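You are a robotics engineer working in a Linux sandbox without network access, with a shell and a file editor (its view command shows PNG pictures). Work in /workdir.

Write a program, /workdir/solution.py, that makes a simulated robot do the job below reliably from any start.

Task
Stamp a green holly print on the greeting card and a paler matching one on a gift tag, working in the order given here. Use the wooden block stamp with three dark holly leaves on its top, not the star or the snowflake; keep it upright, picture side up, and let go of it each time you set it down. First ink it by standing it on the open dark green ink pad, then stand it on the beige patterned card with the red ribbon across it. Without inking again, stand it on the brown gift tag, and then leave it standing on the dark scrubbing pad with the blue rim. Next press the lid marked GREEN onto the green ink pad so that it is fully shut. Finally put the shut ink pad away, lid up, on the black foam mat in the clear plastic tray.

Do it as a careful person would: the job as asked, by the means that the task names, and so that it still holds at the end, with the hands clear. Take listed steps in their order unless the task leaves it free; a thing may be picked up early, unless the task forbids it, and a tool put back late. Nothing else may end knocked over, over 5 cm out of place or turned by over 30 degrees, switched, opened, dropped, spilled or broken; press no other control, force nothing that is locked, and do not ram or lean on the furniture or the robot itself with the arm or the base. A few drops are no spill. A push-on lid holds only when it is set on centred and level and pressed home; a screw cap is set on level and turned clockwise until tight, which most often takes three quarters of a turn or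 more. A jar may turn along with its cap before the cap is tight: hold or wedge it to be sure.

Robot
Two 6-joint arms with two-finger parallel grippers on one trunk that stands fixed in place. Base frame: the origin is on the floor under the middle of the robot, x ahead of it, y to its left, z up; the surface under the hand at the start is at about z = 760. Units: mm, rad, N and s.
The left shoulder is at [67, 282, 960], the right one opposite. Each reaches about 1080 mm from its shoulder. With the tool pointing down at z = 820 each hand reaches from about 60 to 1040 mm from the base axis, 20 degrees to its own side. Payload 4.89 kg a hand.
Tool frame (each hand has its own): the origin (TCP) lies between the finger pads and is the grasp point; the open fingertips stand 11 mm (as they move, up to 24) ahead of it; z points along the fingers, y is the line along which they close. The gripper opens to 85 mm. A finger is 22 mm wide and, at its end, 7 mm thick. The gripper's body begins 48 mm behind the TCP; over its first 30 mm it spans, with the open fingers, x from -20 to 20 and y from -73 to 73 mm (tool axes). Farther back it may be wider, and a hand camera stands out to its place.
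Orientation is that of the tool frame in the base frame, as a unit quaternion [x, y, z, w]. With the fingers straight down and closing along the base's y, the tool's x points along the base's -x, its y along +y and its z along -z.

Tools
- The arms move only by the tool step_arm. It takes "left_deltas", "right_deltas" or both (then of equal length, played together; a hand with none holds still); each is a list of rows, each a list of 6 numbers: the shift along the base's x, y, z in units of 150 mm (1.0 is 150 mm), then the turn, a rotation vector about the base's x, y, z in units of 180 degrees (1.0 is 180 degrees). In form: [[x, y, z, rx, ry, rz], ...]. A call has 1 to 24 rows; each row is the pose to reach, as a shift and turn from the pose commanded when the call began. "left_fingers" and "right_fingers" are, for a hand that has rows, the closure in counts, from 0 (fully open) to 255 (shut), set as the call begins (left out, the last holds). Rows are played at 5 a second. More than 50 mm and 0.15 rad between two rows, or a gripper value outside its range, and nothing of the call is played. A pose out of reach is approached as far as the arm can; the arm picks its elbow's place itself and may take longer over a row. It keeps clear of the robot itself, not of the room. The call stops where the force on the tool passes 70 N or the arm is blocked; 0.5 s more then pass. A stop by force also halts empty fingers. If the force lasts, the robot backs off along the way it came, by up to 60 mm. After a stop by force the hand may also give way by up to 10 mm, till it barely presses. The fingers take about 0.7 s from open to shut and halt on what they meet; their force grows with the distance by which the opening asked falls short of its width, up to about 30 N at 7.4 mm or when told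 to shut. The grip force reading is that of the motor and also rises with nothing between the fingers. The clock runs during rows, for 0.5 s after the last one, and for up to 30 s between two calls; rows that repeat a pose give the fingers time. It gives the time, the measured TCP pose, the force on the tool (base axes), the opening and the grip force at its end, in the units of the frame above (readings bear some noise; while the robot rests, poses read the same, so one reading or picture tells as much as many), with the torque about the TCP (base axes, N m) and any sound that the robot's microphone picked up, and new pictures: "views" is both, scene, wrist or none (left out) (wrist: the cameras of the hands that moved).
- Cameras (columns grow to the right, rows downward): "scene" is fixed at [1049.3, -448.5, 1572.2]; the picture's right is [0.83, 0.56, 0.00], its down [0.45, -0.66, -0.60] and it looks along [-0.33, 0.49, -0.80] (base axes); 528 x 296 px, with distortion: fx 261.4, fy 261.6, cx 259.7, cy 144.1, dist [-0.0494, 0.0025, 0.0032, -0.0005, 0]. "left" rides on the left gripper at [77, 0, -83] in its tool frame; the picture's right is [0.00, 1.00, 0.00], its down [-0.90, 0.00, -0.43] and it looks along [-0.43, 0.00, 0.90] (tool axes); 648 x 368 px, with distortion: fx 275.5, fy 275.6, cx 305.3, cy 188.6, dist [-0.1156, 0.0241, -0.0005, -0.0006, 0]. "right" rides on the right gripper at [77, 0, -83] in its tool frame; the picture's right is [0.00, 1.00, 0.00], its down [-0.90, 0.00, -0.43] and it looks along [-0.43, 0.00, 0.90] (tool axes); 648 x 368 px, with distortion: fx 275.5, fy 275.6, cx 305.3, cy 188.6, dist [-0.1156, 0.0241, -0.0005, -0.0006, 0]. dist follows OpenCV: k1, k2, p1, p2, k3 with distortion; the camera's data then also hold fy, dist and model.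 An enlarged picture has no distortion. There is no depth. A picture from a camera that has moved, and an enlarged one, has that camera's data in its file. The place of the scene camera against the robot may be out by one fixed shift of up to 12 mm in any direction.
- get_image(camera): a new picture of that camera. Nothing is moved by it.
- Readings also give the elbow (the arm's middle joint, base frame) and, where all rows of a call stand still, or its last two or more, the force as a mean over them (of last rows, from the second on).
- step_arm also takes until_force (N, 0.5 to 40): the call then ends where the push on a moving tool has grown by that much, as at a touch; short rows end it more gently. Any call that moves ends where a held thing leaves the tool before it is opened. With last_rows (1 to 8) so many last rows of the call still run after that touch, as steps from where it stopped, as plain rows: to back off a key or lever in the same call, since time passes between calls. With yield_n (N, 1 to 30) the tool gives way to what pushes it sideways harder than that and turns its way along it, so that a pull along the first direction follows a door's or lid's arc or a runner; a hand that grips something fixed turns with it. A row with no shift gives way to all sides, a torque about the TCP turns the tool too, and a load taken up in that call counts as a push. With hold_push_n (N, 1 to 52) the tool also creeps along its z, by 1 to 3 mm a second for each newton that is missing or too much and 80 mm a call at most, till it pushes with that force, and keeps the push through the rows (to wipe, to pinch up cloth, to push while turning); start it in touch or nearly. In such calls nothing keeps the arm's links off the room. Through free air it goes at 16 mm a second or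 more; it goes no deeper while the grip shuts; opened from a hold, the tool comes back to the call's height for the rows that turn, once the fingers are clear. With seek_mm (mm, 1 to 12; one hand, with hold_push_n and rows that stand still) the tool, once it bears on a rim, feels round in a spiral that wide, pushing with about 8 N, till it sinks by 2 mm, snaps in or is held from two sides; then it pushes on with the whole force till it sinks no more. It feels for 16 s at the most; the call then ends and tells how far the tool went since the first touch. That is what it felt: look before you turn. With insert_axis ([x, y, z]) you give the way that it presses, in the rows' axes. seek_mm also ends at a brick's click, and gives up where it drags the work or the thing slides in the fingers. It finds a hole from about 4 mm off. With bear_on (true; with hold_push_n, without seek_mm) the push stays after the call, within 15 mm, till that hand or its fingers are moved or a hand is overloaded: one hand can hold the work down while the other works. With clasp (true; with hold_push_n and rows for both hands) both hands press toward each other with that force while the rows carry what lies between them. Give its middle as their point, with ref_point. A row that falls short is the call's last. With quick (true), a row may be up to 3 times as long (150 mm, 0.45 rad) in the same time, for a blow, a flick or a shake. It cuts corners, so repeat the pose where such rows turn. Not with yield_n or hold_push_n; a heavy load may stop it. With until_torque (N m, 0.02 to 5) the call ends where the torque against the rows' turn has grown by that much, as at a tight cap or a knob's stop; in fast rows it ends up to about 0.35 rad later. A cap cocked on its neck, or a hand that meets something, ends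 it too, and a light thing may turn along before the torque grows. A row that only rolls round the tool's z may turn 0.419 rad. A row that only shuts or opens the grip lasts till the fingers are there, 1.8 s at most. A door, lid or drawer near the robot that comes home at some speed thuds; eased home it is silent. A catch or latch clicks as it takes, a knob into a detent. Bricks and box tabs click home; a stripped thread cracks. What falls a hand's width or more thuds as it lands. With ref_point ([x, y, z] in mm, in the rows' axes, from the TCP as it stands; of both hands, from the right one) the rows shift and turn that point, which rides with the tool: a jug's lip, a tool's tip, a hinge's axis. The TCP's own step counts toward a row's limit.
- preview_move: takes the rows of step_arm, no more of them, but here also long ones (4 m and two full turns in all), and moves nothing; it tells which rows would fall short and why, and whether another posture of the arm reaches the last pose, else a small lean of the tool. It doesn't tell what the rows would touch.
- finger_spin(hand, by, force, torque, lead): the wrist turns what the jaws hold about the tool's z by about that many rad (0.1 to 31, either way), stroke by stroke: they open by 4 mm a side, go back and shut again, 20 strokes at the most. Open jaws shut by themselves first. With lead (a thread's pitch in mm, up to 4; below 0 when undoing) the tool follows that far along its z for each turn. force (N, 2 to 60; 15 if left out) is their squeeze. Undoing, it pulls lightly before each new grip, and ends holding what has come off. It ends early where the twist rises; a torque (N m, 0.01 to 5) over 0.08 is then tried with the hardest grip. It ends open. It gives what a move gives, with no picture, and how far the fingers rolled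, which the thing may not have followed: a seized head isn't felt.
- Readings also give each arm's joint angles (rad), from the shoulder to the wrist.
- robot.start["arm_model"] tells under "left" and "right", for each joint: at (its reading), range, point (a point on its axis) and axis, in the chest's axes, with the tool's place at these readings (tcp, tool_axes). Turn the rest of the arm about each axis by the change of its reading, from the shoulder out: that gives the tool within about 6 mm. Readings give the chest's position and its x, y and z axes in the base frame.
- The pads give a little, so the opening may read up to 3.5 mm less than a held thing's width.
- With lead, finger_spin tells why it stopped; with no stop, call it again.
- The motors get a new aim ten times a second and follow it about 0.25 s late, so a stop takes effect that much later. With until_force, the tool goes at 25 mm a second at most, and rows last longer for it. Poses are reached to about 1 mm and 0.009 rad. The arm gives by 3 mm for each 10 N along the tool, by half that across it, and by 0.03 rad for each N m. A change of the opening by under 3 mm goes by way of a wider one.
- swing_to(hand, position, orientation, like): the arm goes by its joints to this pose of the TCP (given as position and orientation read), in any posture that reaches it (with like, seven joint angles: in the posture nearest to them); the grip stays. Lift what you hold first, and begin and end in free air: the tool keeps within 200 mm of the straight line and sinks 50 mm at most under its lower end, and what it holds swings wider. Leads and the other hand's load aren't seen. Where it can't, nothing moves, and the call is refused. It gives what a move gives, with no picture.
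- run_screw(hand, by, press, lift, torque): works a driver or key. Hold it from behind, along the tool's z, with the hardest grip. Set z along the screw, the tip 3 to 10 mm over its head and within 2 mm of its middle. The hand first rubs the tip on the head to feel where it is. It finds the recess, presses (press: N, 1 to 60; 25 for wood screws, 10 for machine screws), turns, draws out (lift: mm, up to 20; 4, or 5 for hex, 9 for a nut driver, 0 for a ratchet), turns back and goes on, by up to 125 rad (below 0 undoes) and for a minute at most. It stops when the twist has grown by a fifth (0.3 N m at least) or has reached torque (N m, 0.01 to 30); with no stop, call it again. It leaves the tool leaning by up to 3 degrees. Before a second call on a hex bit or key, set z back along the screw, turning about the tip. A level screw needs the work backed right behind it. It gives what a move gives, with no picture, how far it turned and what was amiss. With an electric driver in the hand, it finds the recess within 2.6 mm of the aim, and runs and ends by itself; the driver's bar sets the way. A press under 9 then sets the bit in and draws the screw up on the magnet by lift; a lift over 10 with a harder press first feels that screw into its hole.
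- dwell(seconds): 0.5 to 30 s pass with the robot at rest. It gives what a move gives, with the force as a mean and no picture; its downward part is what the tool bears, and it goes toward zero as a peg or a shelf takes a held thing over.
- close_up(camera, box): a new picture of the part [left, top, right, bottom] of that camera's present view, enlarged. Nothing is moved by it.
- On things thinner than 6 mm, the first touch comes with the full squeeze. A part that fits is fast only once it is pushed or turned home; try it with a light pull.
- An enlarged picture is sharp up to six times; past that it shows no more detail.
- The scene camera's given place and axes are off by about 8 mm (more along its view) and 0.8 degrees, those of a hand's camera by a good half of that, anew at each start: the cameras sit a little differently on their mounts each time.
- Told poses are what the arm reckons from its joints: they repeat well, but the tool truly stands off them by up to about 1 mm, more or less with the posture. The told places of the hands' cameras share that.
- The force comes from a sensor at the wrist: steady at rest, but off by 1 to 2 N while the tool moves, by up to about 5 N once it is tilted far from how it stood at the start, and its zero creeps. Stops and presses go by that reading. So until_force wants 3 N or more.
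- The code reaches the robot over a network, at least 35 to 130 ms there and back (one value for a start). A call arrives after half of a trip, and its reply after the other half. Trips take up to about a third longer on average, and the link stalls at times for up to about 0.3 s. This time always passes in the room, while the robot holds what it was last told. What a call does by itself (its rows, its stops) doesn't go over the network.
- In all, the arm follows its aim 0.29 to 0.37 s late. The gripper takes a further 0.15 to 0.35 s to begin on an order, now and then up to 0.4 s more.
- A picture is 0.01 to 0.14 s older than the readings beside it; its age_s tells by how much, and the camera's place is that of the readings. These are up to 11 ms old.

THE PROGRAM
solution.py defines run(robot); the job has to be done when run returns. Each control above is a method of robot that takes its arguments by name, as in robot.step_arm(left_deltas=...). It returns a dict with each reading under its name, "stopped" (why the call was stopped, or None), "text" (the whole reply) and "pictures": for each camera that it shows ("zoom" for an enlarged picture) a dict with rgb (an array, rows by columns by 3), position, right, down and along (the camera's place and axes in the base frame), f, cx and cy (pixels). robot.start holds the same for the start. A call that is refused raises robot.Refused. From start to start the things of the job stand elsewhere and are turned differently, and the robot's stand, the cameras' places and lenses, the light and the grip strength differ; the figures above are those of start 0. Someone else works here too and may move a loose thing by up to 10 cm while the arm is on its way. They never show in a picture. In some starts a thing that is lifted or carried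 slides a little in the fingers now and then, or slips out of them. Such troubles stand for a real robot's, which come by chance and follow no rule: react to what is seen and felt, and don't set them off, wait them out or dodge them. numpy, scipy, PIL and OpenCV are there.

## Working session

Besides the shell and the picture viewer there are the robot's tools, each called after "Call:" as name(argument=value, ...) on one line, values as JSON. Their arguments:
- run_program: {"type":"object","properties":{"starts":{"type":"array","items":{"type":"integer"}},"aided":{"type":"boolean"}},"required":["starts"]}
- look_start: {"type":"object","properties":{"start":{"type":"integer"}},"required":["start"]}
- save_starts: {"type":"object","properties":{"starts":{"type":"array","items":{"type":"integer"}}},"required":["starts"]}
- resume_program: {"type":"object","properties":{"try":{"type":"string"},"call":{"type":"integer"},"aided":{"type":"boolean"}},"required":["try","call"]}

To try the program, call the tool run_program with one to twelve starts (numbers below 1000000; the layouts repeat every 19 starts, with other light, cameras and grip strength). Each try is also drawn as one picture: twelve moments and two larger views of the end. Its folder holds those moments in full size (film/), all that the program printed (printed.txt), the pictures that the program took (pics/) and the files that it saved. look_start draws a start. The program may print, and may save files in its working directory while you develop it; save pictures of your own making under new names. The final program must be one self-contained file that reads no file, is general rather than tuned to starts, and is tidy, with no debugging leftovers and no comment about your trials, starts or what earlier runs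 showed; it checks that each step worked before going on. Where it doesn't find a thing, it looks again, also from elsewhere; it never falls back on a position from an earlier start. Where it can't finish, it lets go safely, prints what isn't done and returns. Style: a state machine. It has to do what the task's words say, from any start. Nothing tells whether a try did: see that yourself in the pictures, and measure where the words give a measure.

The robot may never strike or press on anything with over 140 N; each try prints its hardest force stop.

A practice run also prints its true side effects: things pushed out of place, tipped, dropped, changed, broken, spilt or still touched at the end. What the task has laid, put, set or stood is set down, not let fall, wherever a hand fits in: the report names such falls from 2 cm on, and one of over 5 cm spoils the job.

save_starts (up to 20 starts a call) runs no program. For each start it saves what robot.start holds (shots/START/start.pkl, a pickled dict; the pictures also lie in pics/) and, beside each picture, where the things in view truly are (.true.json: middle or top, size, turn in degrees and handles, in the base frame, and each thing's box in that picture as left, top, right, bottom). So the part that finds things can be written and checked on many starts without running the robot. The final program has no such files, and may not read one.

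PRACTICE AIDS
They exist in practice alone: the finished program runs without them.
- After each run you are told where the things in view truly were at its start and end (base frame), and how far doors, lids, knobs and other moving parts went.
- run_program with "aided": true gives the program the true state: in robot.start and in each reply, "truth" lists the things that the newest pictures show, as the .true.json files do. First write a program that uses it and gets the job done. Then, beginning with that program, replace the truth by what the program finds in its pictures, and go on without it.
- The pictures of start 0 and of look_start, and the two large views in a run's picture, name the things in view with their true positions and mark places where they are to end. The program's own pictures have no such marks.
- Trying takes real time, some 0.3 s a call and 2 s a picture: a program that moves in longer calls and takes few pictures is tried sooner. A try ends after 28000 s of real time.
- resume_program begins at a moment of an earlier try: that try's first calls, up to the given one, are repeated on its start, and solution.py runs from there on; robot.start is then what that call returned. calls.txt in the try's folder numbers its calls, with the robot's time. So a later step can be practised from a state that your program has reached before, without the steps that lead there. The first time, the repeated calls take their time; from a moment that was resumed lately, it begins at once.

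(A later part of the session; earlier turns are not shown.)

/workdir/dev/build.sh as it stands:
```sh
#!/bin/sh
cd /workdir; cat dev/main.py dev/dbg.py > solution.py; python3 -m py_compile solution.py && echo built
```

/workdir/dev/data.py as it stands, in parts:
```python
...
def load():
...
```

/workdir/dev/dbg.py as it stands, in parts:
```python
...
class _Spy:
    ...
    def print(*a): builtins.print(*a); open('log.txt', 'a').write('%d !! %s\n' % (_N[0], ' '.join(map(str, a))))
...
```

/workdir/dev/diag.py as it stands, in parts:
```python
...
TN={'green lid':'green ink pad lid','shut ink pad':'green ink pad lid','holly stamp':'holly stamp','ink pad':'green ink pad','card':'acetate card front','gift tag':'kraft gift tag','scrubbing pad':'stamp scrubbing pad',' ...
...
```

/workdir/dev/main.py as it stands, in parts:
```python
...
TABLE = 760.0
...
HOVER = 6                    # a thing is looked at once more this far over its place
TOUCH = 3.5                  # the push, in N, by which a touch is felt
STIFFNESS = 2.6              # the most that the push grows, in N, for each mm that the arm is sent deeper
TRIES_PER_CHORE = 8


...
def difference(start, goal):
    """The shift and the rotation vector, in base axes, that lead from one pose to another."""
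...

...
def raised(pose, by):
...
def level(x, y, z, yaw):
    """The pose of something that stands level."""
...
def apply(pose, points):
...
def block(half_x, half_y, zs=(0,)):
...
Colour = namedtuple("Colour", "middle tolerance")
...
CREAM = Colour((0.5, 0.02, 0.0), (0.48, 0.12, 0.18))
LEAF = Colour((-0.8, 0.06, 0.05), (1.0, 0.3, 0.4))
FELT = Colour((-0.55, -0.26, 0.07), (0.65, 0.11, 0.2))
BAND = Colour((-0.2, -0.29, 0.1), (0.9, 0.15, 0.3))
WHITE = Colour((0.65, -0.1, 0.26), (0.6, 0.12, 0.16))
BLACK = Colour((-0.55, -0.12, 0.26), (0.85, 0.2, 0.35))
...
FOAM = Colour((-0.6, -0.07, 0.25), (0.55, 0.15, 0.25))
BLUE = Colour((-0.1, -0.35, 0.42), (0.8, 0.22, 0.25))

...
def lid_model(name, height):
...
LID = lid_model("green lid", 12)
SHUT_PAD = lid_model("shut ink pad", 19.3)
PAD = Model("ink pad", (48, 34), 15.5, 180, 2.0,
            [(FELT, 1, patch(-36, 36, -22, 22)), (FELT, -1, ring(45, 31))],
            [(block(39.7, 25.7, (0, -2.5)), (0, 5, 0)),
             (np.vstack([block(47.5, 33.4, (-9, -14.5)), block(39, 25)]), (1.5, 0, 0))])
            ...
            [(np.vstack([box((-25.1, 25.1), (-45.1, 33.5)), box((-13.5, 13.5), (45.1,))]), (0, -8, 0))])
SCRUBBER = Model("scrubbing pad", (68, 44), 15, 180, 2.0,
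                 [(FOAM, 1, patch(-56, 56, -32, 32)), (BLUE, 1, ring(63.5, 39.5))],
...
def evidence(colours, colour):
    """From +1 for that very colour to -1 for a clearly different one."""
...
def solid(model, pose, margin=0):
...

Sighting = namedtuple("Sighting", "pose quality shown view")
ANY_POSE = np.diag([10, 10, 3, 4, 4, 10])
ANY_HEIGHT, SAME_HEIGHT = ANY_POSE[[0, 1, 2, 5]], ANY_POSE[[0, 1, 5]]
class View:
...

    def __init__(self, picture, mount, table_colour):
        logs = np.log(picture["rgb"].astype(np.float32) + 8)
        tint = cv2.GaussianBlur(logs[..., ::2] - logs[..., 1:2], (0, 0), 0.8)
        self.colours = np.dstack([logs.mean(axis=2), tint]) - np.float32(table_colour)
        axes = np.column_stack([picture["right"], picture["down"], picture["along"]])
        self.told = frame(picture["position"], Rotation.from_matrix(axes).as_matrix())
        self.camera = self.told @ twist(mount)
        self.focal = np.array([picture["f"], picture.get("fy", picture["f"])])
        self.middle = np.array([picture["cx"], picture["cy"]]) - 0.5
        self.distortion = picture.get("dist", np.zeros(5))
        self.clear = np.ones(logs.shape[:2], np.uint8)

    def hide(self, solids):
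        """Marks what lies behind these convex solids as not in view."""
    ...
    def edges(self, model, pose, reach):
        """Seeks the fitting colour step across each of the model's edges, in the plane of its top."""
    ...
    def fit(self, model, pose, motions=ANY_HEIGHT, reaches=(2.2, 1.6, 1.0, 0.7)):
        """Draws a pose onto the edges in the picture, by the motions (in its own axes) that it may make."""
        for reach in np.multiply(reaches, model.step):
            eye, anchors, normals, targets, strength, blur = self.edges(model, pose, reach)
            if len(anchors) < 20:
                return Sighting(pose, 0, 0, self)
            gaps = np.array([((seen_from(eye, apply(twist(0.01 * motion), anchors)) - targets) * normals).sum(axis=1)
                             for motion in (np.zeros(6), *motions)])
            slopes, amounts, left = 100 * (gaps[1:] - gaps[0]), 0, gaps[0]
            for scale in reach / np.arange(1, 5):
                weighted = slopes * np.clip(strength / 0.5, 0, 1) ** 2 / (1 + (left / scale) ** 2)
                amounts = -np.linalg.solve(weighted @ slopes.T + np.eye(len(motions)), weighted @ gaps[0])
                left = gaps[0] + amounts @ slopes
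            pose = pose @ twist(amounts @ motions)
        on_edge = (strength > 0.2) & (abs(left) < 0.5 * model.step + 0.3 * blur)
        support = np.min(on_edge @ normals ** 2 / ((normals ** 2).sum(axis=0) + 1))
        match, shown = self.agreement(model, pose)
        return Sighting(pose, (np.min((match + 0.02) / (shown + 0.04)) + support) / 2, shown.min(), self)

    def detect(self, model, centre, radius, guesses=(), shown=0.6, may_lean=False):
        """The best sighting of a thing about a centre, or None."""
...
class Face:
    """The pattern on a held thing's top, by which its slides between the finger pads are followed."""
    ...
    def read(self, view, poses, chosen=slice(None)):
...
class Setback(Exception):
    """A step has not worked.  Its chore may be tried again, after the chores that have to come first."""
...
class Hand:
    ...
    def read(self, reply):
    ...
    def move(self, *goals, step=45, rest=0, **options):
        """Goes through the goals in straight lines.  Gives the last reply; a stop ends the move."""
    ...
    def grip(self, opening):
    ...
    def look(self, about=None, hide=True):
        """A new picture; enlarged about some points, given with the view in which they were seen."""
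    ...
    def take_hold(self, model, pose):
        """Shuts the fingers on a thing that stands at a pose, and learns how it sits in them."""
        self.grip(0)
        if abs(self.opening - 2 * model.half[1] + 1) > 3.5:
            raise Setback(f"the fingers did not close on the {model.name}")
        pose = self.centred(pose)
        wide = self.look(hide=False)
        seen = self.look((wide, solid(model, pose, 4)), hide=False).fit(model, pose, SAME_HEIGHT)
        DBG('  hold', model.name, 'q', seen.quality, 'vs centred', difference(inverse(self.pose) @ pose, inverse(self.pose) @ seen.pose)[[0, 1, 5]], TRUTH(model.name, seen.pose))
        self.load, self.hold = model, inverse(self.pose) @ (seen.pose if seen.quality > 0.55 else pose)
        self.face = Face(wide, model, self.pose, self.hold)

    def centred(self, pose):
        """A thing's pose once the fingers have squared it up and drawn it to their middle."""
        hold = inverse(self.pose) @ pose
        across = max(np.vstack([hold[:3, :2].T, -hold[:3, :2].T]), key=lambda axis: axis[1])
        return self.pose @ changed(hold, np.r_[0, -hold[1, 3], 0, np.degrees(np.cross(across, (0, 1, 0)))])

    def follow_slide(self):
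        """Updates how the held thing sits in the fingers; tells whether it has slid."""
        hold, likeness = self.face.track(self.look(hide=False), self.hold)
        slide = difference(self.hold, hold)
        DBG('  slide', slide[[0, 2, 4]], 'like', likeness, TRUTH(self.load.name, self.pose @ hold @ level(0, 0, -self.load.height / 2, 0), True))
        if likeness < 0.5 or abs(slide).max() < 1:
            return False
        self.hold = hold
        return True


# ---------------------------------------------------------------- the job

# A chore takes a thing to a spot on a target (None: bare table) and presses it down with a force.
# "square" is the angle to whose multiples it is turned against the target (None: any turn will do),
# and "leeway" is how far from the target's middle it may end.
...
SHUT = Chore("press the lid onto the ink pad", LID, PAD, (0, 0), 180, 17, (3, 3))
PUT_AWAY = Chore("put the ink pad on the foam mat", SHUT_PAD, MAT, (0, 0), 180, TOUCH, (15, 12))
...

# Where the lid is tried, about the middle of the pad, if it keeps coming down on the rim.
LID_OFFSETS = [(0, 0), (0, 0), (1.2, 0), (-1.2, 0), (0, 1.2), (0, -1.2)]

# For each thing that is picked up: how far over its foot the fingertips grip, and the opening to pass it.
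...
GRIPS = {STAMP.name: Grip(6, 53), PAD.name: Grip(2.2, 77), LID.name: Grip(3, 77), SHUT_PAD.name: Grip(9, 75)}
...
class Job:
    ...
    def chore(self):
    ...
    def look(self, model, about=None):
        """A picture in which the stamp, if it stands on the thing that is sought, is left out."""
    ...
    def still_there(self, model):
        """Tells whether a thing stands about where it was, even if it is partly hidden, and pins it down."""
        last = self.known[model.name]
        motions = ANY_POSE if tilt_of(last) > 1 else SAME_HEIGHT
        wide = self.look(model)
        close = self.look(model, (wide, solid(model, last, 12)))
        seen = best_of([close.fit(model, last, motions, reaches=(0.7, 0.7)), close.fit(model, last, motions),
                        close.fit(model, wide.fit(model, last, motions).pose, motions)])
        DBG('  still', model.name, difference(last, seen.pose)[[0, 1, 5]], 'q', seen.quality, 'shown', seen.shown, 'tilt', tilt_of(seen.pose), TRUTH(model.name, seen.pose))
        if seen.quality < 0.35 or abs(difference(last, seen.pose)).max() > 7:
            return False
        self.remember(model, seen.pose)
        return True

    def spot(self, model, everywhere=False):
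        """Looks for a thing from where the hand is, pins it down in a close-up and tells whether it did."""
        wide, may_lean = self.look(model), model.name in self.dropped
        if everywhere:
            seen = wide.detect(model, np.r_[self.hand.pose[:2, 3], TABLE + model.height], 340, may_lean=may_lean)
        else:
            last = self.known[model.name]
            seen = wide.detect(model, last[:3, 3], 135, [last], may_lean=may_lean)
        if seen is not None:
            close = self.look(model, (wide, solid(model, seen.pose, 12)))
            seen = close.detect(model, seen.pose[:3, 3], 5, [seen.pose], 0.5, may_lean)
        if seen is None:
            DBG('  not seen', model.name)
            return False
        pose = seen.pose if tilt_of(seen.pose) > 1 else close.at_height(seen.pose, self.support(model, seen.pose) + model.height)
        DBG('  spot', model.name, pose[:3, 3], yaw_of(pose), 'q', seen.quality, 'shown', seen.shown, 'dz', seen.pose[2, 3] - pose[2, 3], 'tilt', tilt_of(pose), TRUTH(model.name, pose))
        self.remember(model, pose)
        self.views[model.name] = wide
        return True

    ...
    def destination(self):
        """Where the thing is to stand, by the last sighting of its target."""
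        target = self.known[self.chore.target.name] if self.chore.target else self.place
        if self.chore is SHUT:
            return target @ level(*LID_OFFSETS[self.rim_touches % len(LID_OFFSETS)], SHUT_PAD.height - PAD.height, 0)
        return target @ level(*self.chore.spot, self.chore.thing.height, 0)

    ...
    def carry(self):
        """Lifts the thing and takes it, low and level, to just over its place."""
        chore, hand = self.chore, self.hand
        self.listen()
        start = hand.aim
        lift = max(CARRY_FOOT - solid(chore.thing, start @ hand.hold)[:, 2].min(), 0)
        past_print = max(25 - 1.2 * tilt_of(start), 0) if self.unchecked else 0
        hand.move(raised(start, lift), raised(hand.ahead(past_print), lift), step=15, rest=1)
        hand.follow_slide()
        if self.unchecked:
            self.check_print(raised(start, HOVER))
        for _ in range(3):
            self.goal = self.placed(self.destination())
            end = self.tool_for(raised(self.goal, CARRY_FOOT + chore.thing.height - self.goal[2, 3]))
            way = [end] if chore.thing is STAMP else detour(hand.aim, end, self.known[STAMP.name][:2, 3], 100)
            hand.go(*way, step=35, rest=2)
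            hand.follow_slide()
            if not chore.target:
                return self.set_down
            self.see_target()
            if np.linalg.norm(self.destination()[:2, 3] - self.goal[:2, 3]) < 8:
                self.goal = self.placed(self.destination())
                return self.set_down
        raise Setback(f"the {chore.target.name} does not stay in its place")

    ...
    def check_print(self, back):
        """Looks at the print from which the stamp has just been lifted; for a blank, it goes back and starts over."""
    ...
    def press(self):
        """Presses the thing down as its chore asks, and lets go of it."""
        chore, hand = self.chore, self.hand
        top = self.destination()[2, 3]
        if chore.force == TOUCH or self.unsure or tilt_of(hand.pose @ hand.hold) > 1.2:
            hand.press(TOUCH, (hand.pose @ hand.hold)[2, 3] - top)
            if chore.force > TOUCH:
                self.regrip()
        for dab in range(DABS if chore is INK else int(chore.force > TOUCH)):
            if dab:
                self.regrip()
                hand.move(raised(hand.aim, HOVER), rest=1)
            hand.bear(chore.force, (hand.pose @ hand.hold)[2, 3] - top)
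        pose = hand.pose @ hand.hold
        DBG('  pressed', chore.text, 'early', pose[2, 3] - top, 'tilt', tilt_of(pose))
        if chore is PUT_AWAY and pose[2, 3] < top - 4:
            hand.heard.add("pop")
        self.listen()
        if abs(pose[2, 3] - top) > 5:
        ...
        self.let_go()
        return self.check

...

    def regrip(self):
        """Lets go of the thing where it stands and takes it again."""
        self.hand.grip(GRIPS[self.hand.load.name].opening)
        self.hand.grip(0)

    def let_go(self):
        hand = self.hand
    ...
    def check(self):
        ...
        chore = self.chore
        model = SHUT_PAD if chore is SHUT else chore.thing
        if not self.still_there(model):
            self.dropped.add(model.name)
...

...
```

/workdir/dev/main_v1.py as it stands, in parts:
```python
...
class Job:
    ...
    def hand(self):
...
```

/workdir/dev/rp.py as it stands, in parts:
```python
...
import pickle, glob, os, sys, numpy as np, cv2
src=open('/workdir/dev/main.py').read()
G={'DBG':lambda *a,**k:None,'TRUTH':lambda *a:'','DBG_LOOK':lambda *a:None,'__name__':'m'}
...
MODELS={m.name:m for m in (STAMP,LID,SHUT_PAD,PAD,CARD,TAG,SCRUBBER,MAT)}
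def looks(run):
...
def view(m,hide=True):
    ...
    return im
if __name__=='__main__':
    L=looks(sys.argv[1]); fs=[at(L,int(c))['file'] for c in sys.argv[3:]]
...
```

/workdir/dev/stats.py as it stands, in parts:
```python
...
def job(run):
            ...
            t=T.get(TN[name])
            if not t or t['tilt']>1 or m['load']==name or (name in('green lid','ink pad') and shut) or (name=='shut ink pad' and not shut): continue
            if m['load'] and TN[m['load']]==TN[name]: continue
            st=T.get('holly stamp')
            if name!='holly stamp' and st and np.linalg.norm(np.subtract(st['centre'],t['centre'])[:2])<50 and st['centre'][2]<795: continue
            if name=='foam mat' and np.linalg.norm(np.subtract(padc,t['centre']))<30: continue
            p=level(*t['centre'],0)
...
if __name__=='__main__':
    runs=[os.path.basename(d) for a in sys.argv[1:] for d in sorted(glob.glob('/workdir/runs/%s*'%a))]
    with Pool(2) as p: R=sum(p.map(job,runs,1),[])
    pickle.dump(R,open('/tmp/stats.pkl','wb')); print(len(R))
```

```bash
cd /workdir; cat > dev/stats3.py <<'E'
import sys; sys.path.insert(0,'/workdir/dev')
from rp import *
R=pickle.load(open('/tmp/stats.pkl','rb'))
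P=lambda a:np.round(np.percentile(a,[1,5,25,50],axis=0),2)
def scores(name,i,colour=None,first=None):
    model=MODELS[name]; out=[]
    for r in R:
        if r['name']!=name or r['shown'].min()<0.3: continue
        c0=(first or model.areas[0][0])
        cast=np.clip(np.subtract(c0.middle,np.median(r['cols'][0],axis=0)),(0,-.08,-.15),(1.1,.08,.15))
        c,sg,_=model.areas[i]
        out.append((sg*evidence(r['cols'][i]+cast,colour or c)).mean())
    return np.array(out)
if __name__=='__main__':
    for name,model in MODELS.items():
        print(name,[P(scores(name,i)).tolist() for i in range(len(model.areas))])
    for c in [((-0.2,-0.3,0.02),(0.9,0.15,0.3)),((-0.25,-0.31,0.02),(0.9,0.17,0.32)),((-0.25,-0.31,0.02),(1.0,0.19,0.35))]:
        print('BAND',c,P(scores('green lid',1,Colour(*c))),P(scores('shut ink pad',1,Colour(*c))),'table',evidence(np.zeros(3),Colour(*c)), 'black',evidence(np.array(BLACK.middle),Colour(*c)))
    for c in [((-0.6,0.04,0.07),(1.0,0.3,0.4)),((-0.6,0.04,0.07),(0.9,0.3,0.4)),((-0.7,0.04,0.07),(1.0,0.3,0.4))]:
        print('LEAF',c,P(scores('holly stamp',1,Colour(*c))),'cream',evidence(np.array(CREAM.middle),Colour(*c)),'table',evidence(np.zeros(3),Colour(*c)))
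    for c in [((-0.1,-0.32,0.38),(0.8,0.22,0.25)),((-0.1,-0.3,0.36),(0.8,0.22,0.27))]:
        print('BLUE',c,P(scores('scrubbing pad',1,Colour(*c))),P(scores('foam mat',2,Colour(*c))),'foam',evidence(np.array(FOAM.middle),Colour(*c)))
    for r in R:
        if r['name'] in('scrubbing pad','foam mat') and r['shown'].min()>0.3 and r['sc'].min()<0.2: print(r['name'],r['run'],r['call'],r['side'],r['load'],'d%.0f'%r['dist'],r['zoom'],np.round(r['sc'],2),np.round(r['shown'],2),np.round(np.median(r['cols'][0],axis=0),2),np.round(np.median(r['cols'][1],axis=0),2))
E
python3 dev/stats3.py; grep -h "^[0-9]*     \. " runs/026_start44/log.txt | awk '{print $11}' | sort -n | uniq -c | sort -k1nr | head -20
```

```text
holly stamp [[0.68, 0.81, 0.95, 0.97], [0.05, 0.38, 0.83, 0.94]]
green lid [[0.71, 0.87, 0.94, 0.97], [-0.1, 0.25, 0.54, 0.69], [0.47, 0.79, 0.91, 0.97]]
shut ink pad [[0.83, 0.87, 0.93, 0.96], [-0.36, 0.1, 0.33, 0.52], [0.48, 0.67, 0.86, 0.92]]
ink pad [[0.56, 0.7, 0.93, 0.97], [0.44, 0.57, 0.74, 0.8]]
card [[0.74, 0.77, 0.8, 0.82], [0.7, 0.83, 0.9, 0.94]]
gift tag [[0.7, 0.96, 0.99, 1.0], [0.69, 0.74, 0.8, 0.82]]
scrubbing pad [[0.97, 0.98, 0.99, 1.0], [-0.51, -0.04, 0.37, 0.76]]
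foam mat [[0.84, 0.85, 0.91, 0.95], [-0.35, -0.21, -0.03, 0.3], [0.48, 0.51, 0.58, 0.66]]
BAND ((-0.2, -0.3, 0.02), (0.9, 0.15, 0.3)) [-0.32  0.44  0.67  0.85] [-0.56  0.02  0.55  0.71] table -0.8852784399939121 black -0.6654627700678892
BAND ((-0.25, -0.31, 0.02), (0.9, 0.17, 0.32)) [-0.29  0.45  0.78  0.92] [-0.54  0.04  0.63  0.83] table -0.8413083615895602 black -0.5741919943750357
BAND ((-0.25, -0.31, 0.02), (1.0, 0.19, 0.35)) [-0.16  0.54  0.85  0.94] [-0.38  0.16  0.72  0.88] table -0.763060579936516 black -0.41762900849540396
LEAF ((-0.6, 0.04, 0.07), (1.0, 0.3, 0.4)) [0.43 0.66 0.9  0.96] cream -0.21574718438424767 table 0.714100322195228
LEAF ((-0.6, 0.04, 0.07), (0.9, 0.3, 0.4)) [0.36 0.6  0.88 0.95] cream -0.40075359986676595 table 0.6091419348364306
LEAF ((-0.7, 0.04, 0.07), (1.0, 0.3, 0.4)) [0.31 0.58 0.88 0.96] cream -0.3702433253074229 table 0.5505348014657541
BLUE ((-0.1, -0.32, 0.38), (0.8, 0.22, 0.25)) [-0.39  0.01  0.46  0.86] [0.25 0.29 0.38 0.51] foam -0.5843430047704912
BLUE ((-0.1, -0.3, 0.36), (0.8, 0.22, 0.27)) [-0.29  0.04  0.52  0.9 ] [0.07 0.12 0.22 0.37] foam -0.4625271147976008
foam mat 021_start19 7 left None d553 False [0.88 0.15 0.67] [0.46 0.49 0.48] [-0.55 -0.08  0.27] [-0.28  0.02  0.03]
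foam mat 021_start19 9 left None d591 False [0.92 0.03 0.62] [1. 1. 1.] [-0.59 -0.05  0.23] [-0.11  0.02  0.06]
scrubbing pad 021_start19 14 left None d353 False [ 0.97 -0.08] [0.96 0.78] [-0.5  -0.11  0.33] [-0.15 -0.26  0.41]
foam mat 021_start19 122 left holly stamp d307 False [ 0.83 -0.04  0.53] [0.87 0.46 0.59] [-0.51 -0.05  0.23] [-0.17 -0.04  0.14]
foam mat 021_start19 123 left holly stamp d307 False [ 0.88 -0.14  0.56] [0.88 0.46 0.59] [-0.59 -0.05  0.23] [-0.26 -0.04  0.14]
foam mat 021_start19 144 left holly stamp d299 False [ 0.87 -0.05  0.53] [0.77 0.39 0.5 ] [-0.62 -0.05  0.23] [-0.42 -0.02  0.12]
foam mat 021_start19 145 left holly stamp d299 False [ 0.87 -0.05  0.52] [0.77 0.39 0.5 ] [-0.6  -0.05  0.23] [-0.41 -0.01  0.13]
foam mat 021_start2 3 left None d661 False [0.83 0.1  0.55] [0.42 0.46 0.45] [-0.43 -0.05  0.23] [0.06 0.02 0.04]
foam mat 021_start2 7 left None d526 False [0.88 0.1  0.53] [0.81 0.65 0.7 ] [-0.66 -0.05  0.22] [-0.25  0.01  0.09]
foam mat 021_start2 9 left None d551 False [0.91 0.14 0.61] [0.98 0.79 0.93] [-0.62 -0.05  0.22] [-0.13 -0.    0.08]
scrubbing pad 021_start2 14 left None d296 False [0.98 0.  ] [1.   0.95] [-0.52 -0.11  0.32] [-0.18 -0.11  0.15]
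scrubbing pad 021_start2 61 left None d282 False [0.96 0.16] [0.74 0.83] [-0.63 -0.11  0.32] [-0.24 -0.3   0.41]
scrubbing pad 021_start2 130 left None d283 False [0.96 0.17] [0.75 0.82] [-0.66 -0.1   0.32] [-0.23 -0.3   0.42]
foam mat 021_start2 164 left None d661 False [0.85 0.08 0.55] [0.43 0.47 0.46] [-0.46 -0.05  0.23] [0.02 0.03 0.04]
foam mat 021_start5 5 left None d558 False [ 0.92 -0.12  0.59] [0.59 0.34 0.51] [-0.54 -0.04  0.21] [-0.27 -0.    0.09]
scrubbing pad 021_start5 7 left None d384 False [0.98 0.11] [1. 1.] [-0.61 -0.11  0.33] [-0.18 -0.22  0.28]
foam mat 021_start5 9 left None d598 False [ 0.88 -0.11  0.61] [0.88 0.65 0.75] [-0.67 -0.05  0.22] [-0.26 -0.03  0.14]
foam mat 021_start5 93 left holly stamp d300 False [0.84 0.03 0.53] [0.66 0.36 0.47] [-0.65 -0.05  0.22] [-0.48  0.03  0.  ]
foam mat 021_start5 94 left holly stamp d300 False [0.84 0.03 0.54] [0.66 0.36 0.47] [-0.64 -0.05  0.23] [-0.46  0.03  0.  ]
foam mat 021_start5 102 left None d298 False [ 0.87 -0.    0.53] [0.57 0.31 0.41] [-0.57 -0.05  0.22] [-0.38  0.02  0.01]
foam mat 021_start5 115 left holly stamp d293 False [ 0.87 -0.02  0.53] [0.74 0.38 0.49] [-0.63 -0.05  0.22] [-0.39  0.03  0.01]
foam mat 021_start5 116 left holly stamp d293 False [ 0.88 -0.02  0.52] [0.74 0.38 0.49] [-0.64 -0.05  0.22] [-0.38  0.03  0.01]
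foam mat 021_start5 171 left None d558 False [0.92 0.01 0.57] [0.62 0.41 0.52] [-0.5  -0.04  0.21] [-0.22  0.    0.09]
foam mat 021_start5 233 left None d557 False [ 0.94 -0.2   0.61] [0.67 0.39 0.56] [-0.58 -0.04  0.21] [-0.3 -0.   0.1]
foam mat 021_start5 250 left None d556 False [ 0.94 -0.1   0.6 ] [0.65 0.44 0.55] [-0.63 -0.04  0.21] [-0.32  0.    0.09]
foam mat 021_start5 267 left None d557 False [ 0.92 -0.08  0.58] [0.63 0.36 0.53] [-0.51 -0.04  0.21] [-0.24 -0.01  0.1 ]
foam mat 021_start5 284 left None d557 False [ 0.94 -0.05  0.59] [0.64 0.45 0.54] [-0.57 -0.04  0.21] [-0.28  0.01  0.08]
foam mat 021_start5 304 left None d556 False [0.92 0.03 0.59] [0.61 0.44 0.52] [-0.51 -0.04  0.21] [-0.23 -0.    0.08]
foam mat 025_start19 7 left None d553 False [0.88 0.15 0.66] [0.48 0.5  0.48] [-0.56 -0.08  0.27] [-0.28  0.01  0.05]
foam mat 025_start19 9 left None d591 False [0.92 0.04 0.62] [1. 1. 1.] [-0.59 -0.05  0.23] [-0.11  0.02  0.06]
scrubbing pad 025_start19 14 left None d353 False [ 0.97 -0.09] [0.96 0.78] [-0.5  -0.11  0.33] [-0.16 -0.24  0.39]
foam mat 025_start19 116 left holly stamp d305 False [ 0.88 -0.1   0.57] [0.9  0.46 0.64] [-0.58 -0.05  0.23] [-0.29 -0.02  0.1 ]
foam mat 025_start19 117 left holly stamp d305 False [ 0.84 -0.05  0.54] [0.9  0.46 0.63] [-0.52 -0.05  0.23] [-0.24 -0.02  0.1 ]
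foam mat 025_start19 141 left holly stamp d299 False [ 0.83 -0.01  0.49] [0.78 0.39 0.5 ] [-0.52 -0.05  0.23] [-0.31 -0.02  0.12]
foam mat 025_start19 142 left holly stamp d299 False [ 0.84 -0.02  0.49] [0.78 0.39 0.5 ] [-0.55 -0.05  0.23] [-0.34 -0.01  0.12]
foam mat 025_start2 3 left None d661 False [0.83 0.1  0.54] [0.44 0.46 0.45] [-0.43 -0.05  0.23] [0.05 0.03 0.04]
foam mat 025_start2 7 left None d526 False [0.88 0.11 0.53] [0.84 0.67 0.73] [-0.65 -0.05  0.22] [-0.24  0.01  0.08]
foam mat 025_start2 9 left None d551 False [0.91 0.13 0.61] [0.98 0.78 0.92] [-0.62 -0.05  0.21] [-0.13  0.    0.08]
scrubbing pad 025_start2 14 left None d295 False [0.98 0.  ] [1.   0.95] [-0.52 -0.11  0.32] [-0.17 -0.12  0.16]
scrubbing pad 025_start2 149 left None d283 False [0.96 0.15] [0.74 0.82] [-0.62 -0.11  0.32] [-0.2  -0.29  0.42]
foam mat 025_start2 183 left None d660 False [0.87 0.05 0.57] [0.45 0.48 0.48] [-0.49 -0.05  0.22] [-0.01  0.03  0.04]
foam mat 025_start8 3 left None d686 False [ 0.9  -0.24  0.57] [0.37 0.34 0.43] [-0.54 -0.05  0.22] [-0.4  -0.04  0.17]
foam mat 025_start8 5 left None d526 False [ 0.9  -0.05  0.59] [0.37 0.44 0.42] [-0.63 -0.04  0.2 ] [-0.28  0.01  0.08]
foam mat 025_start8 9 left None d582 False [ 0.86 -0.16  0.56] [0.53 0.51 0.51] [-0.68 -0.05  0.21] [-0.39  0.01  0.11]
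scrubbing pad 025_start8 14 left None d339 False [ 0.95 -0.43] [0.62 0.58] [-0.66 -0.11  0.31] [-0.5  -0.13  0.32]
foam mat 025_start8 115 left holly stamp d474 False [0.91 0.14 0.65] [1.   0.64 1.  ] [-0.67 -0.04  0.21] [-0.25  0.04 -0.01]
foam mat 025_start8 201 left None d526 False [ 0.9  -0.08  0.6 ] [0.37 0.44 0.42] [-0.64 -0.04  0.2 ] [-0.27  0.01  0.08]
foam mat 025_start8 203 left None d686 False [ 0.91 -0.12  0.62] [0.38 0.4  0.43] [-0.58 -0.06  0.22] [-0.32 -0.    0.13]
foam mat 025_start9 5 left None d555 False [0.92 0.13 0.63] [0.91 0.72 0.79] [-0.52 -0.04  0.21] [-0.12  0.03  0.01]
foam mat 025_start9 9 left None d600 False [ 0.89 -0.19  0.59] [0.78 0.59 0.65] [-0.59 -0.05  0.22] [-0.33 -0.02  0.12]
scrubbing pad 025_start9 14 left None d297 False [0.98 0.04] [0.98 0.84] [-0.63 -0.11  0.32] [-0.21 -0.17  0.25]
scrubbing pad 025_start9 146 left holly stamp d227 False [ 0.94 -0.42] [0.35 0.41] [-0.49 -0.11  0.33] [-0.4  -0.12  0.27]
scrubbing pad 025_start9 147 left holly stamp d227 False [ 0.94 -0.42] [0.35 0.41] [-0.5  -0.11  0.33] [-0.4  -0.12  0.26]
scrubbing pad 025_start9 173 left None d231 False [ 0.95 -0.01] [0.44 0.47] [-0.51 -0.11  0.33] [-0.29 -0.26  0.33]
scrubbing pad 025_start9 180 left holly stamp d233 False [0.95 0.01] [0.37 0.38] [-0.51 -0.11  0.33] [-0.12 -0.23  0.39]
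scrubbing pad 025_start9 181 left holly stamp d233 False [0.95 0.01] [0.37 0.38] [-0.5  -0.11  0.33] [-0.11 -0.23  0.38]
foam mat 025_start9 199 left None d555 False [0.91 0.16 0.62] [0.89 0.7  0.76] [-0.51 -0.04  0.21] [-0.11  0.04  0.02]
foam mat 026_start10 9 left None d610 False [ 0.89 -0.07  0.6 ] [0.89 0.65 0.76] [-0.63 -0.05  0.22] [-0.21 -0.02  0.13]
scrubbing pad 026_start10 14 left None d333 False [0.94 0.17] [0.31 0.44] [-0.64 -0.11  0.33] [-0.68 -0.36  0.43]
foam mat 026_start10 126 left holly stamp d312 False [0.85 0.02 0.54] [0.58 0.35 0.46] [-0.59 -0.05  0.23] [-0.37  0.02  0.01]
foam mat 026_start10 127 left holly stamp d312 False [0.86 0.03 0.55] [0.58 0.35 0.46] [-0.61 -0.06  0.23] [-0.39  0.03  0.01]
foam mat 026_start10 139 left None d309 False [ 0.86 -0.02  0.55] [0.53 0.31 0.41] [-0.67 -0.06  0.23] [-0.47  0.02  0.  ]
foam mat 026_start10 152 left holly stamp d304 False [ 0.86 -0.02  0.53] [0.67 0.35 0.45] [-0.64 -0.05  0.23] [-0.35  0.03  0.02]
foam mat 026_start10 153 left holly stamp d304 False [ 0.86 -0.03  0.53] [0.67 0.35 0.45] [-0.63 -0.05  0.23] [-0.33  0.03  0.02]
foam mat 026_start11 5 left None d527 False [0.85 0.15 0.58] [0.48 0.49 0.49] [-0.47 -0.04  0.2 ] [-0.06  0.01  0.1 ]
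scrubbing pad 026_start11 7 left None d373 False [0.98 0.12] [1. 1.] [-0.63 -0.11  0.32] [-0.24 -0.18  0.25]
foam mat 026_start11 9 left None d584 False [ 0.83 -0.24  0.55] [0.44 0.48 0.47] [-0.73 -0.05  0.22] [-0.46 -0.01  0.11]
scrubbing pad 026_start11 14 left None d318 False [ 0.97 -0.2 ] [0.63 0.58] [-0.65 -0.11  0.32] [-0.3  -0.22  0.35]
foam mat 026_start11 212 left None d528 False [ 0.92 -0.03  0.58] [0.47 0.49 0.48] [-0.57 -0.04  0.2 ] [-0.16  0.01  0.09]
foam mat 026_start11 274 left None d529 False [ 0.91 -0.05  0.56] [0.48 0.5  0.49] [-0.59 -0.04  0.2 ] [-0.17  0.01  0.09]
foam mat 026_start11 276 left None d689 False [ 0.92 -0.39  0.6 ] [0.54 0.34 0.53] [-0.6  -0.05  0.22] [-0.44 -0.05  0.2 ]
foam mat 026_start39 5 left None d558 False [0.93 0.02 0.61] [0.81 0.61 0.7 ] [-0.66 -0.04  0.21] [-0.25  0.02  0.07]
scrubbing pad 026_start39 7 left None d377 False [0.98 0.09] [1. 1.] [-0.66 -0.11  0.33] [-0.26 -0.15  0.25]
foam mat 026_start39 9 left None d600 False [ 0.88 -0.18  0.57] [0.79 0.6  0.66] [-0.65 -0.05  0.22] [-0.33 -0.03  0.14]
scrubbing pad 026_start39 14 left None d354 False [ 0.95 -0.29] [0.38 0.43] [-0.62 -0.11  0.33] [-0.32 -0.16  0.32]
scrubbing pad 026_start39 37 left None d226 False [0.97 0.11] [0.76 0.52] [-1.02 -0.1   0.32] [-0.76 -0.28  0.37]
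foam mat 026_start39 111 left holly stamp d301 False [0.85 0.01 0.5 ] [0.61 0.32 0.42] [-0.61 -0.05  0.23] [-0.36  0.02  0.02]
foam mat 026_start39 112 left holly stamp d301 False [ 0.85 -0.    0.5 ] [0.61 0.31 0.42] [-0.69 -0.05  0.23] [-0.44 -0.02  0.1 ]
foam mat 026_start39 136 left holly stamp d295 False [ 0.83 -0.04  0.49] [0.68 0.33 0.43] [-0.76 -0.05  0.22] [-0.45 -0.1   0.28]
foam mat 026_start39 137 left holly stamp d295 False [ 0.83 -0.03  0.47] [0.68 0.34 0.43] [-0.77 -0.05  0.22] [-0.47 -0.09  0.27]
foam mat 026_start39 195 left None d558 False [0.93 0.06 0.61] [0.81 0.65 0.7 ] [-0.57 -0.04  0.21] [-0.16  0.02  0.04]
foam mat 026_start41 5 left None d552 False [0.92 0.03 0.61] [0.89 0.69 0.78] [-0.57 -0.04  0.21] [-0.17  0.02  0.07]
scrubbing pad 026_start41 7 left None d367 False [0.98 0.12] [1. 1.] [-0.57 -0.11  0.33] [-0.17 -0.18  0.27]
foam mat 026_start41 9 left None d598 False [ 0.86 -0.16  0.52] [0.72 0.57 0.6 ] [-0.58 -0.05  0.22] [-0.28 -0.02  0.13]
foam mat 026_start41 109 left holly stamp d299 False [0.8  0.03 0.47] [0.62 0.31 0.42] [-0.56 -0.05  0.23] [-0.33 -0.06  0.2 ]
foam mat 026_start41 110 left holly stamp d299 False [0.83 0.01 0.51] [0.62 0.31 0.42] [-0.6  -0.06  0.23] [-0.34 -0.04  0.19]
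foam mat 026_start41 135 left holly stamp d292 False [ 0.83 -0.09  0.51] [0.67 0.31 0.41] [-0.63 -0.05  0.22] [-0.37 -0.09  0.29]
foam mat 026_start41 136 left holly stamp d292 False [ 0.82 -0.07  0.49] [0.66 0.31 0.4 ] [-0.58 -0.05  0.23] [-0.29 -0.1   0.28]
scrubbing pad 026_start42 7 left None d376 False [0.98 0.1 ] [1. 1.] [-0.61 -0.1   0.32] [-0.2  -0.15  0.25]
foam mat 026_start42 7 left None d528 False [ 0.85 -0.13  0.5 ] [0.67 0.58 0.61] [-0.68 -0.06  0.23] [-0.34 -0.    0.09]
foam mat 026_start42 9 left None d561 False [0.89 0.07 0.6 ] [1.   0.91 1.  ] [-0.7  -0.05  0.22] [-0.18  0.02  0.07]
scrubbing pad 026_start42 14 left None d382 False [ 0.95 -0.33] [0.39 0.44] [-0.64 -0.1   0.32] [-0.64 -0.18  0.33]
scrubbing pad 026_start42 144 left None d252 False [0.97 0.17] [0.59 0.54] [-0.87 -0.1   0.31] [-0.45 -0.31  0.41]
foam mat 026_start44 7 left None d529 False [ 0.83 -0.17  0.51] [0.66 0.58 0.6 ] [-0.72 -0.05  0.23] [-0.35 -0.01  0.09]
foam mat 026_start44 9 left None d563 False [0.9  0.09 0.61] [1.   0.92 1.  ] [-0.66 -0.04  0.21] [-0.15  0.03  0.06]
scrubbing pad 026_start44 14 left None d310 False [0.98 0.07] [1.   0.89] [-0.58 -0.1   0.32] [-0.19 -0.33  0.4 ]
foam mat 026_start45 3 left None d693 False [ 0.91 -0.38  0.58] [0.49 0.31 0.49] [-0.56 -0.05  0.22] [-0.42 -0.05  0.2 ]
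foam mat 026_start45 5 left None d531 False [0.9  0.   0.59] [0.58 0.54 0.55] [-0.63 -0.04  0.21] [-0.18  0.02  0.07]
foam mat 026_start45 9 left None d587 False [ 0.87 -0.23  0.54] [0.38 0.46 0.45] [-0.73 -0.06  0.23] [-0.42 -0.02  0.18]
scrubbing pad 026_start45 14 left None d340 False [0.98 0.18] [0.9  0.66] [-0.65 -0.11  0.32] [-0.22 -0.38  0.45]
foam mat 026_start45 186 left None d531 False [ 0.9  -0.01  0.57] [0.54 0.51 0.52] [-0.61 -0.04  0.21] [-0.19  0.02  0.1 ]
     40 40.00
     35 68.00
     31 85.10
      9 53.20
      9 75.20
      8 53.70
      6 77.20
      5 76.80
      3 52.80
      3 84.70
      2 74.80
```

```bash
cd /workdir; cp dev/main.py dev/main_v2.py; python3 - <<'E'
p='dev/main.py'; s=open(p).read()
def R(a,b,n=1):
    global s
    assert s.count(a)==n,(a,s.count(a)); s=s.replace(a,b)
R("LEAF = Colour((-0.8, 0.06, 0.05), (1.0, 0.3, 0.4))","LEAF = Colour((-0.7, 0.04, 0.07), (1.0, 0.3, 0.4))")
R("BAND = Colour((-0.2, -0.29, 0.1), (0.9, 0.15, 0.3))","BAND = Colour((-0.25, -0.31, 0.03), (0.95, 0.18, 0.33))")
R("BLUE = Colour((-0.1, -0.35, 0.42), (0.8, 0.22, 0.25))","BLUE = Colour((-0.1, -0.33, 0.39), (0.8, 0.22, 0.25))")
R('''SHUT_PAD = lid_model("shut ink pad", 19.3)
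''','''SHUT_PAD = lid_model("shut ink pad", 19.3)
STOWED_PAD = SHUT_PAD._replace(edges=SHUT_PAD.edges[:2])    # its black outline does not show on the mat
''')
R('''        """Shuts the fingers on a thing that stands at a pose, and learns how it sits in them."""
        self.grip(0)
        if abs(self.opening - 2 * model.half[1] + 1) > 3.5:
            raise Setback(f"the fingers did not close on the {model.name}")
        pose = self.centred(pose)
''','''        """Takes a thing that stands at a pose, learns how it sits in the fingers and lifts it clear."""
        self.squeeze(model, LIGHTLY)
        pose = self.centred(pose)
''')
R('''        self.face = Face(wide, model, self.pose, self.hold)

''','''        self.face = Face(wide, model, self.pose, self.hold)
        self.lift_clear()

    def regrip(self):
        """Lets go of the held thing where it stands, takes it again and lifts it clear."""
        self.grip(GRIPS[self.load.name].opening)
        self.squeeze(self.load, LIGHTLY)
        self.lift_clear()

    def lift_clear(self):
        """A hard grip on a thing that stands would drag the paper under it, so that comes after the lift."""
        self.move(raised(self.aim, HOVER), rest=1)
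        self.squeeze(self.load, FIRMLY)

    def squeeze(self, model, share):
        """Shuts the fingers on a thing by this share of its width, and feels whether they have it."""
        width = 2 * model.half[1]
        self.grip(width * (1 - share))
        if abs(self.opening - width + 1) > 3.5:
            self.load = None
            raise Setback(f"the fingers did not close on the {model.name}")

''')
R('''    def squeeze(self, model, share):
        """Shuts the fingers on a thing by this share of its width, and feels whether they have it."""
        width = 2 * model.half[1]
        self.grip(width * (1 - share))
''','''    def squeeze(self, model, by):
        """Shuts the fingers to so much less than a thing's width, and feels whether they have it."""
        width = 2 * model.half[1]
        self.grip(max(width - by, 0))
''')
R('''TRIES_PER_CHORE = 8
''','''LIGHTLY, FIRMLY = 2, 85      # by how much the fingers are sent closer than the width of what they grip
TRIES_PER_CHORE = 8
''')
R('''    def regrip(self):
        """Lets go of the thing where it stands and takes it again."""
        self.hand.grip(GRIPS[self.hand.load.name].opening)
        self.hand.grip(0)

''','')
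R('''            if chore.force > TOUCH:
                self.regrip()
''','''            if chore.force > TOUCH:
                hand.regrip()
''')
R('''                self.regrip()
                hand.move(raised(hand.aim, HOVER), rest=1)
''','''                hand.regrip()
''')
R("self.check_print(raised(start, HOVER))","self.check_print(start)")
R('''# Where the lid is tried, about the middle of the pad, if it keeps coming down on the rim.
LID_OFFSETS = [(0, 0), (0, 0), (1.2, 0), (-1.2, 0), (0, 1.2), (0, -1.2)]
''','''# Where the lid is tried if it keeps coming down on the rim: ahead and to the left, as the hand sees it.
LID_OFFSETS = [(0.6, 0), (2, 0), (-0.9, 0), (0.6, 1.4), (0.6, -1.4), (3.2, 0), (0.6, 0)]
''')
R('''            return target @ level(*LID_OFFSETS[self.rim_touches % len(LID_OFFSETS)], SHUT_PAD.height - PAD.height, 0)
''','''            offset = (*LID_OFFSETS[self.rim_touches % len(LID_OFFSETS)], SHUT_PAD.height - PAD.height)
            return level(*apply(level(0, 0, 0, self.place_yaw), offset), 0) @ target
''')
R('''        model = SHUT_PAD if chore is SHUT else chore.thing
''','''        model = SHUT_PAD if chore is SHUT else STOWED_PAD if chore is PUT_AWAY else chore.thing
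''')
open(p,'w').write(s)
E
sh dev/build.sh; grep -n "still card" runs/02[56]*/log.txt | awk '{print $0}' | sed 's/runs.//; s/.log.txt:[0-9]*:/ /' | cut -c1-110 | head -30
```

```text
built
025_start19 118   still card [0.06 0.16 -0.06] q 0.85 shown 0.28 tilt 0.00 err [0.25 0.97] 0.1
025_start2 104   still card [-0.18 -0.02 -0.22] q 0.39 shown 0.13 tilt 0.00 err [-0.91 0.23] -0.2
025_start8 103   still card [0.22 -0.32 -0.06] q 0.33 shown 0.05 tilt 0.00 err [0.07 0.15] -0.0
025_start9 117   still card [0.19 -0.26 -0.07] q 0.72 shown 0.21 tilt 0.00 err [0.02 -0.65] 0.1
026_start10 128   still card [0.50 0.02 -0.08] q 0.84 shown 0.21 tilt 0.00 err [-0.51 -0.65] -0.1
026_start11 110   still card [-0.16 -0.11 -0.20] q 0.31 shown 0.10 tilt 0.00 err [-0.77 0.72] -0.1
026_start39 113   still card [-0.10 0.04 -0.10] q 0.85 shown 0.24 tilt 0.00 err [0.48 1.13] 0.1
026_start41 111   still card [0.32 -0.33 -0.11] q 0.84 shown 0.21 tilt 0.00 err [-1.48 -0.25] -0.1
026_start42 107   still card [0.11 -0.09 -0.01] q 0.80 shown 0.20 tilt 0.00 err [-0.84 0.22] -0.0
026_start44 110   still card [-0.15 0.06 -0.12] q 0.74 shown 0.18 tilt 0.00 err [-1.67 -1.38] -0.1
026_start45 109   still card [-0.21 -0.18 -0.14] q 0.41 shown 0.05 tilt 0.00 err [-0.26 -0.80] -0.1
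```

```bash
cd /workdir; python3 dev/diag.py 025_start8:103:card 025_start2:104:card 026_start11:110:card 026_start45:109:card 025_start8:106:card 026_start11:113:card 2>&1 | tail -8; grep -A14 "^103   still card" runs/025_start8/log.txt | cut -c1-150
```

```text
026_start45:109:card q 0.41 supp 0.97 [ 0.74 -0.15] [0.36 0.05]  [[0.09, -0.08, -0.02], [0.3, 0.23, -0.16]]
Traceback (most recent call last):
  File "/workdir/dev/diag.py", line 20, in <module>
    m=at(looks(run),int(call)); v=view(m); s=true_fit(v,model,m); p=parts(v,model,s.pose)
  File "/workdir/dev/rp.py", line 26, in at
    def at(L,call): return [m for m in L if m['call']==call][0]
                           ~~~~~~~~~~~~~~~~~~~~~~~~~~~~~~~~~^^^
IndexError: list index out of range
103   still card [0.22 -0.32 -0.06] q 0.33 shown 0.05 tilt 0.00 err [0.07 0.15] -0.0
107     . l 5 [823.3 -68.1 885.1] [-0.30 -0.20 -0.40] 40.00 
108   not seen card
114     . l 9 [862.3 69.4 955.4] [-0.10 -0.20 -0.40] 40.00 
116   spot card [845.3 -81.4 761.0] -136.97 q 0.80 shown 0.93 dz -1.42 tilt 0.00 err [0.33 0.64] 0.0
120     . l 9 [823.4 -68.1 885.2] [0.20 -1.20 -0.60] 40.00 
121   not seen card
121 set_down stamp the card
123     . l 7 [823.6 -63.4 797.4] [0.30 -0.70 -0.50] 40.00 
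124   slide [0.56 2.14 1.03] like 0.94 err [0.37 -0.86 -1.02] tilt 1.0 true 1
126     . l 3 [823.8 -64.1 799.5] [0.50 -0.70 -0.80] 40.00 
127   slide [-0.32 0.40 -0.53] like 0.94 err [1.14 -0.94 -0.30] tilt 0.2 true 0
127 press stamp the card
128     . l 5 [824.6 -64.1 793.3] [-1.40 0.70 4.70] 40.00 
129     . l 2 [824.6 -64.1 793.3] [-1.90 0.90 8.70] 40.00 
```

```bash
cd /workdir; python3 - <<'E'
p='dev/main.py'; s=open(p).read()
def R(a,b,n=1):
    global s
    assert s.count(a)==n,(a,s.count(a)); s=s.replace(a,b)
R('''Sighting = namedtuple("Sighting", "pose quality shown view")
''','''# "support" is the share of the thing's edges that were found, "shown" the share of it that is in clear view.
Sighting = namedtuple("Sighting", "pose quality support shown view")
''')
R("return Sighting(pose, 0, 0, self)","return Sighting(pose, 0, 0, 0, self)")
R("+ support) / 2, shown.min(), self)","+ support) / 2, support, shown.min(), self)")
R('''        if seen.quality < 0.35 or abs(difference(last, seen.pose)).max() > 7:
''','''        if (seen.quality < 0.35 and seen.support < 0.8) or abs(difference(last, seen.pose)).max() > 7:
''')
R('''        wide, may_lean = self.look(model), model.name in self.dropped
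        if everywhere:
            seen = wide.detect(model, np.r_[self.hand.pose[:2, 3], TABLE + model.height], 340, may_lean=may_lean)
        else:
            last = self.known[model.name]
            seen = wide.detect(model, last[:3, 3], 135, [last], may_lean=may_lean)
        if seen is not None:
            close = self.look(model, (wide, solid(model, seen.pose, 12)))
            seen = close.detect(model, seen.pose[:3, 3], 5, [seen.pose], 0.5, may_lean)
''','''        wide, may_lean = self.look(model), model.name in self.dropped
        shown = 0.45 if self.hand.load else 0.6
        if everywhere:
            seen = wide.detect(model, np.r_[self.hand.pose[:2, 3], TABLE + model.height], 340, (), shown, may_lean)
        else:
            last = self.known[model.name]
            seen = wide.detect(model, last[:3, 3], 135, [last], shown, may_lean)
        if seen is not None:
            close = self.look(model, (wide, solid(model, seen.pose, 12)))
            seen = close.detect(model, seen.pose[:3, 3], 5, [seen.pose], shown - 0.1, may_lean)
''')
open(p,'w').write(s)
E
sh dev/build.sh; cat > dev/fp.py <<'E'
import sys; sys.path.insert(0,'/workdir/dev')
from diag import *
from multiprocessing import Pool
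def job(run):
    L=looks(run); cal={}
    for m in L:
        if abs(m['mount']).max()>0: cal[m['side']]=(m['mount'],m['table_colour'])
    out=[]
    W=[m for m in L if 'dist' in m['picture'] and m['side'] in cal]
    for m in W[::int(sys.argv[1])]:
        m['mount'],m['table_colour']=cal[m['side']]; v=view(m); T=m['truth']
        for name,model in MODELS.items():
            if name=='shut ink pad' or m['load'] and TN[m['load']]==TN[name]: continue
            t=T.get(TN[name])
            if not t: continue
            # hide the true thing so that only false ones can be found
            v2=view(m); v2.hide([apply(level(*t['centre'],t['yaw']),block(*[max(model.half)*.9]*2,(-8,12)))])
            s=v2.detect(model,np.r_[m['pose'][:2,3],TABLE+model.height],340,(),0.45)
            out.append((run,m['call'],name,s and round(s.quality,2),s and round(s.shown,2),s and np.round(s.pose[:3,3]).tolist(), s and min(T,key=lambda k:np.linalg.norm(np.subtract(T[k]['centre'][:2],s.pose[:2,3])))))
    return out
if __name__=='__main__':
    runs=[os.path.basename(d) for a in sys.argv[2:] for d in sorted(glob.glob('/workdir/runs/%s*'%a))]
    with Pool(2) as p: R=sum(p.map(job,runs,1),[])
    print(len(R)); [print(r) for r in R if r[3]][:40]
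E
time timeout 560 python3 dev/fp.py 4 025 026 | head -40
```

```text
built
real	9m20.020s
user	0m0.620s
sys	0m0.068s
```

```bash
cd /workdir; pkill -f fp.py; (OMP_NUM_THREADS=1 OPENBLAS_NUM_THREADS=1 nohup python3 dev/fp.py 9 026 > /tmp/fp.txt 2>&1 &) ; sleep 1; echo ok
```

```text
ok
```

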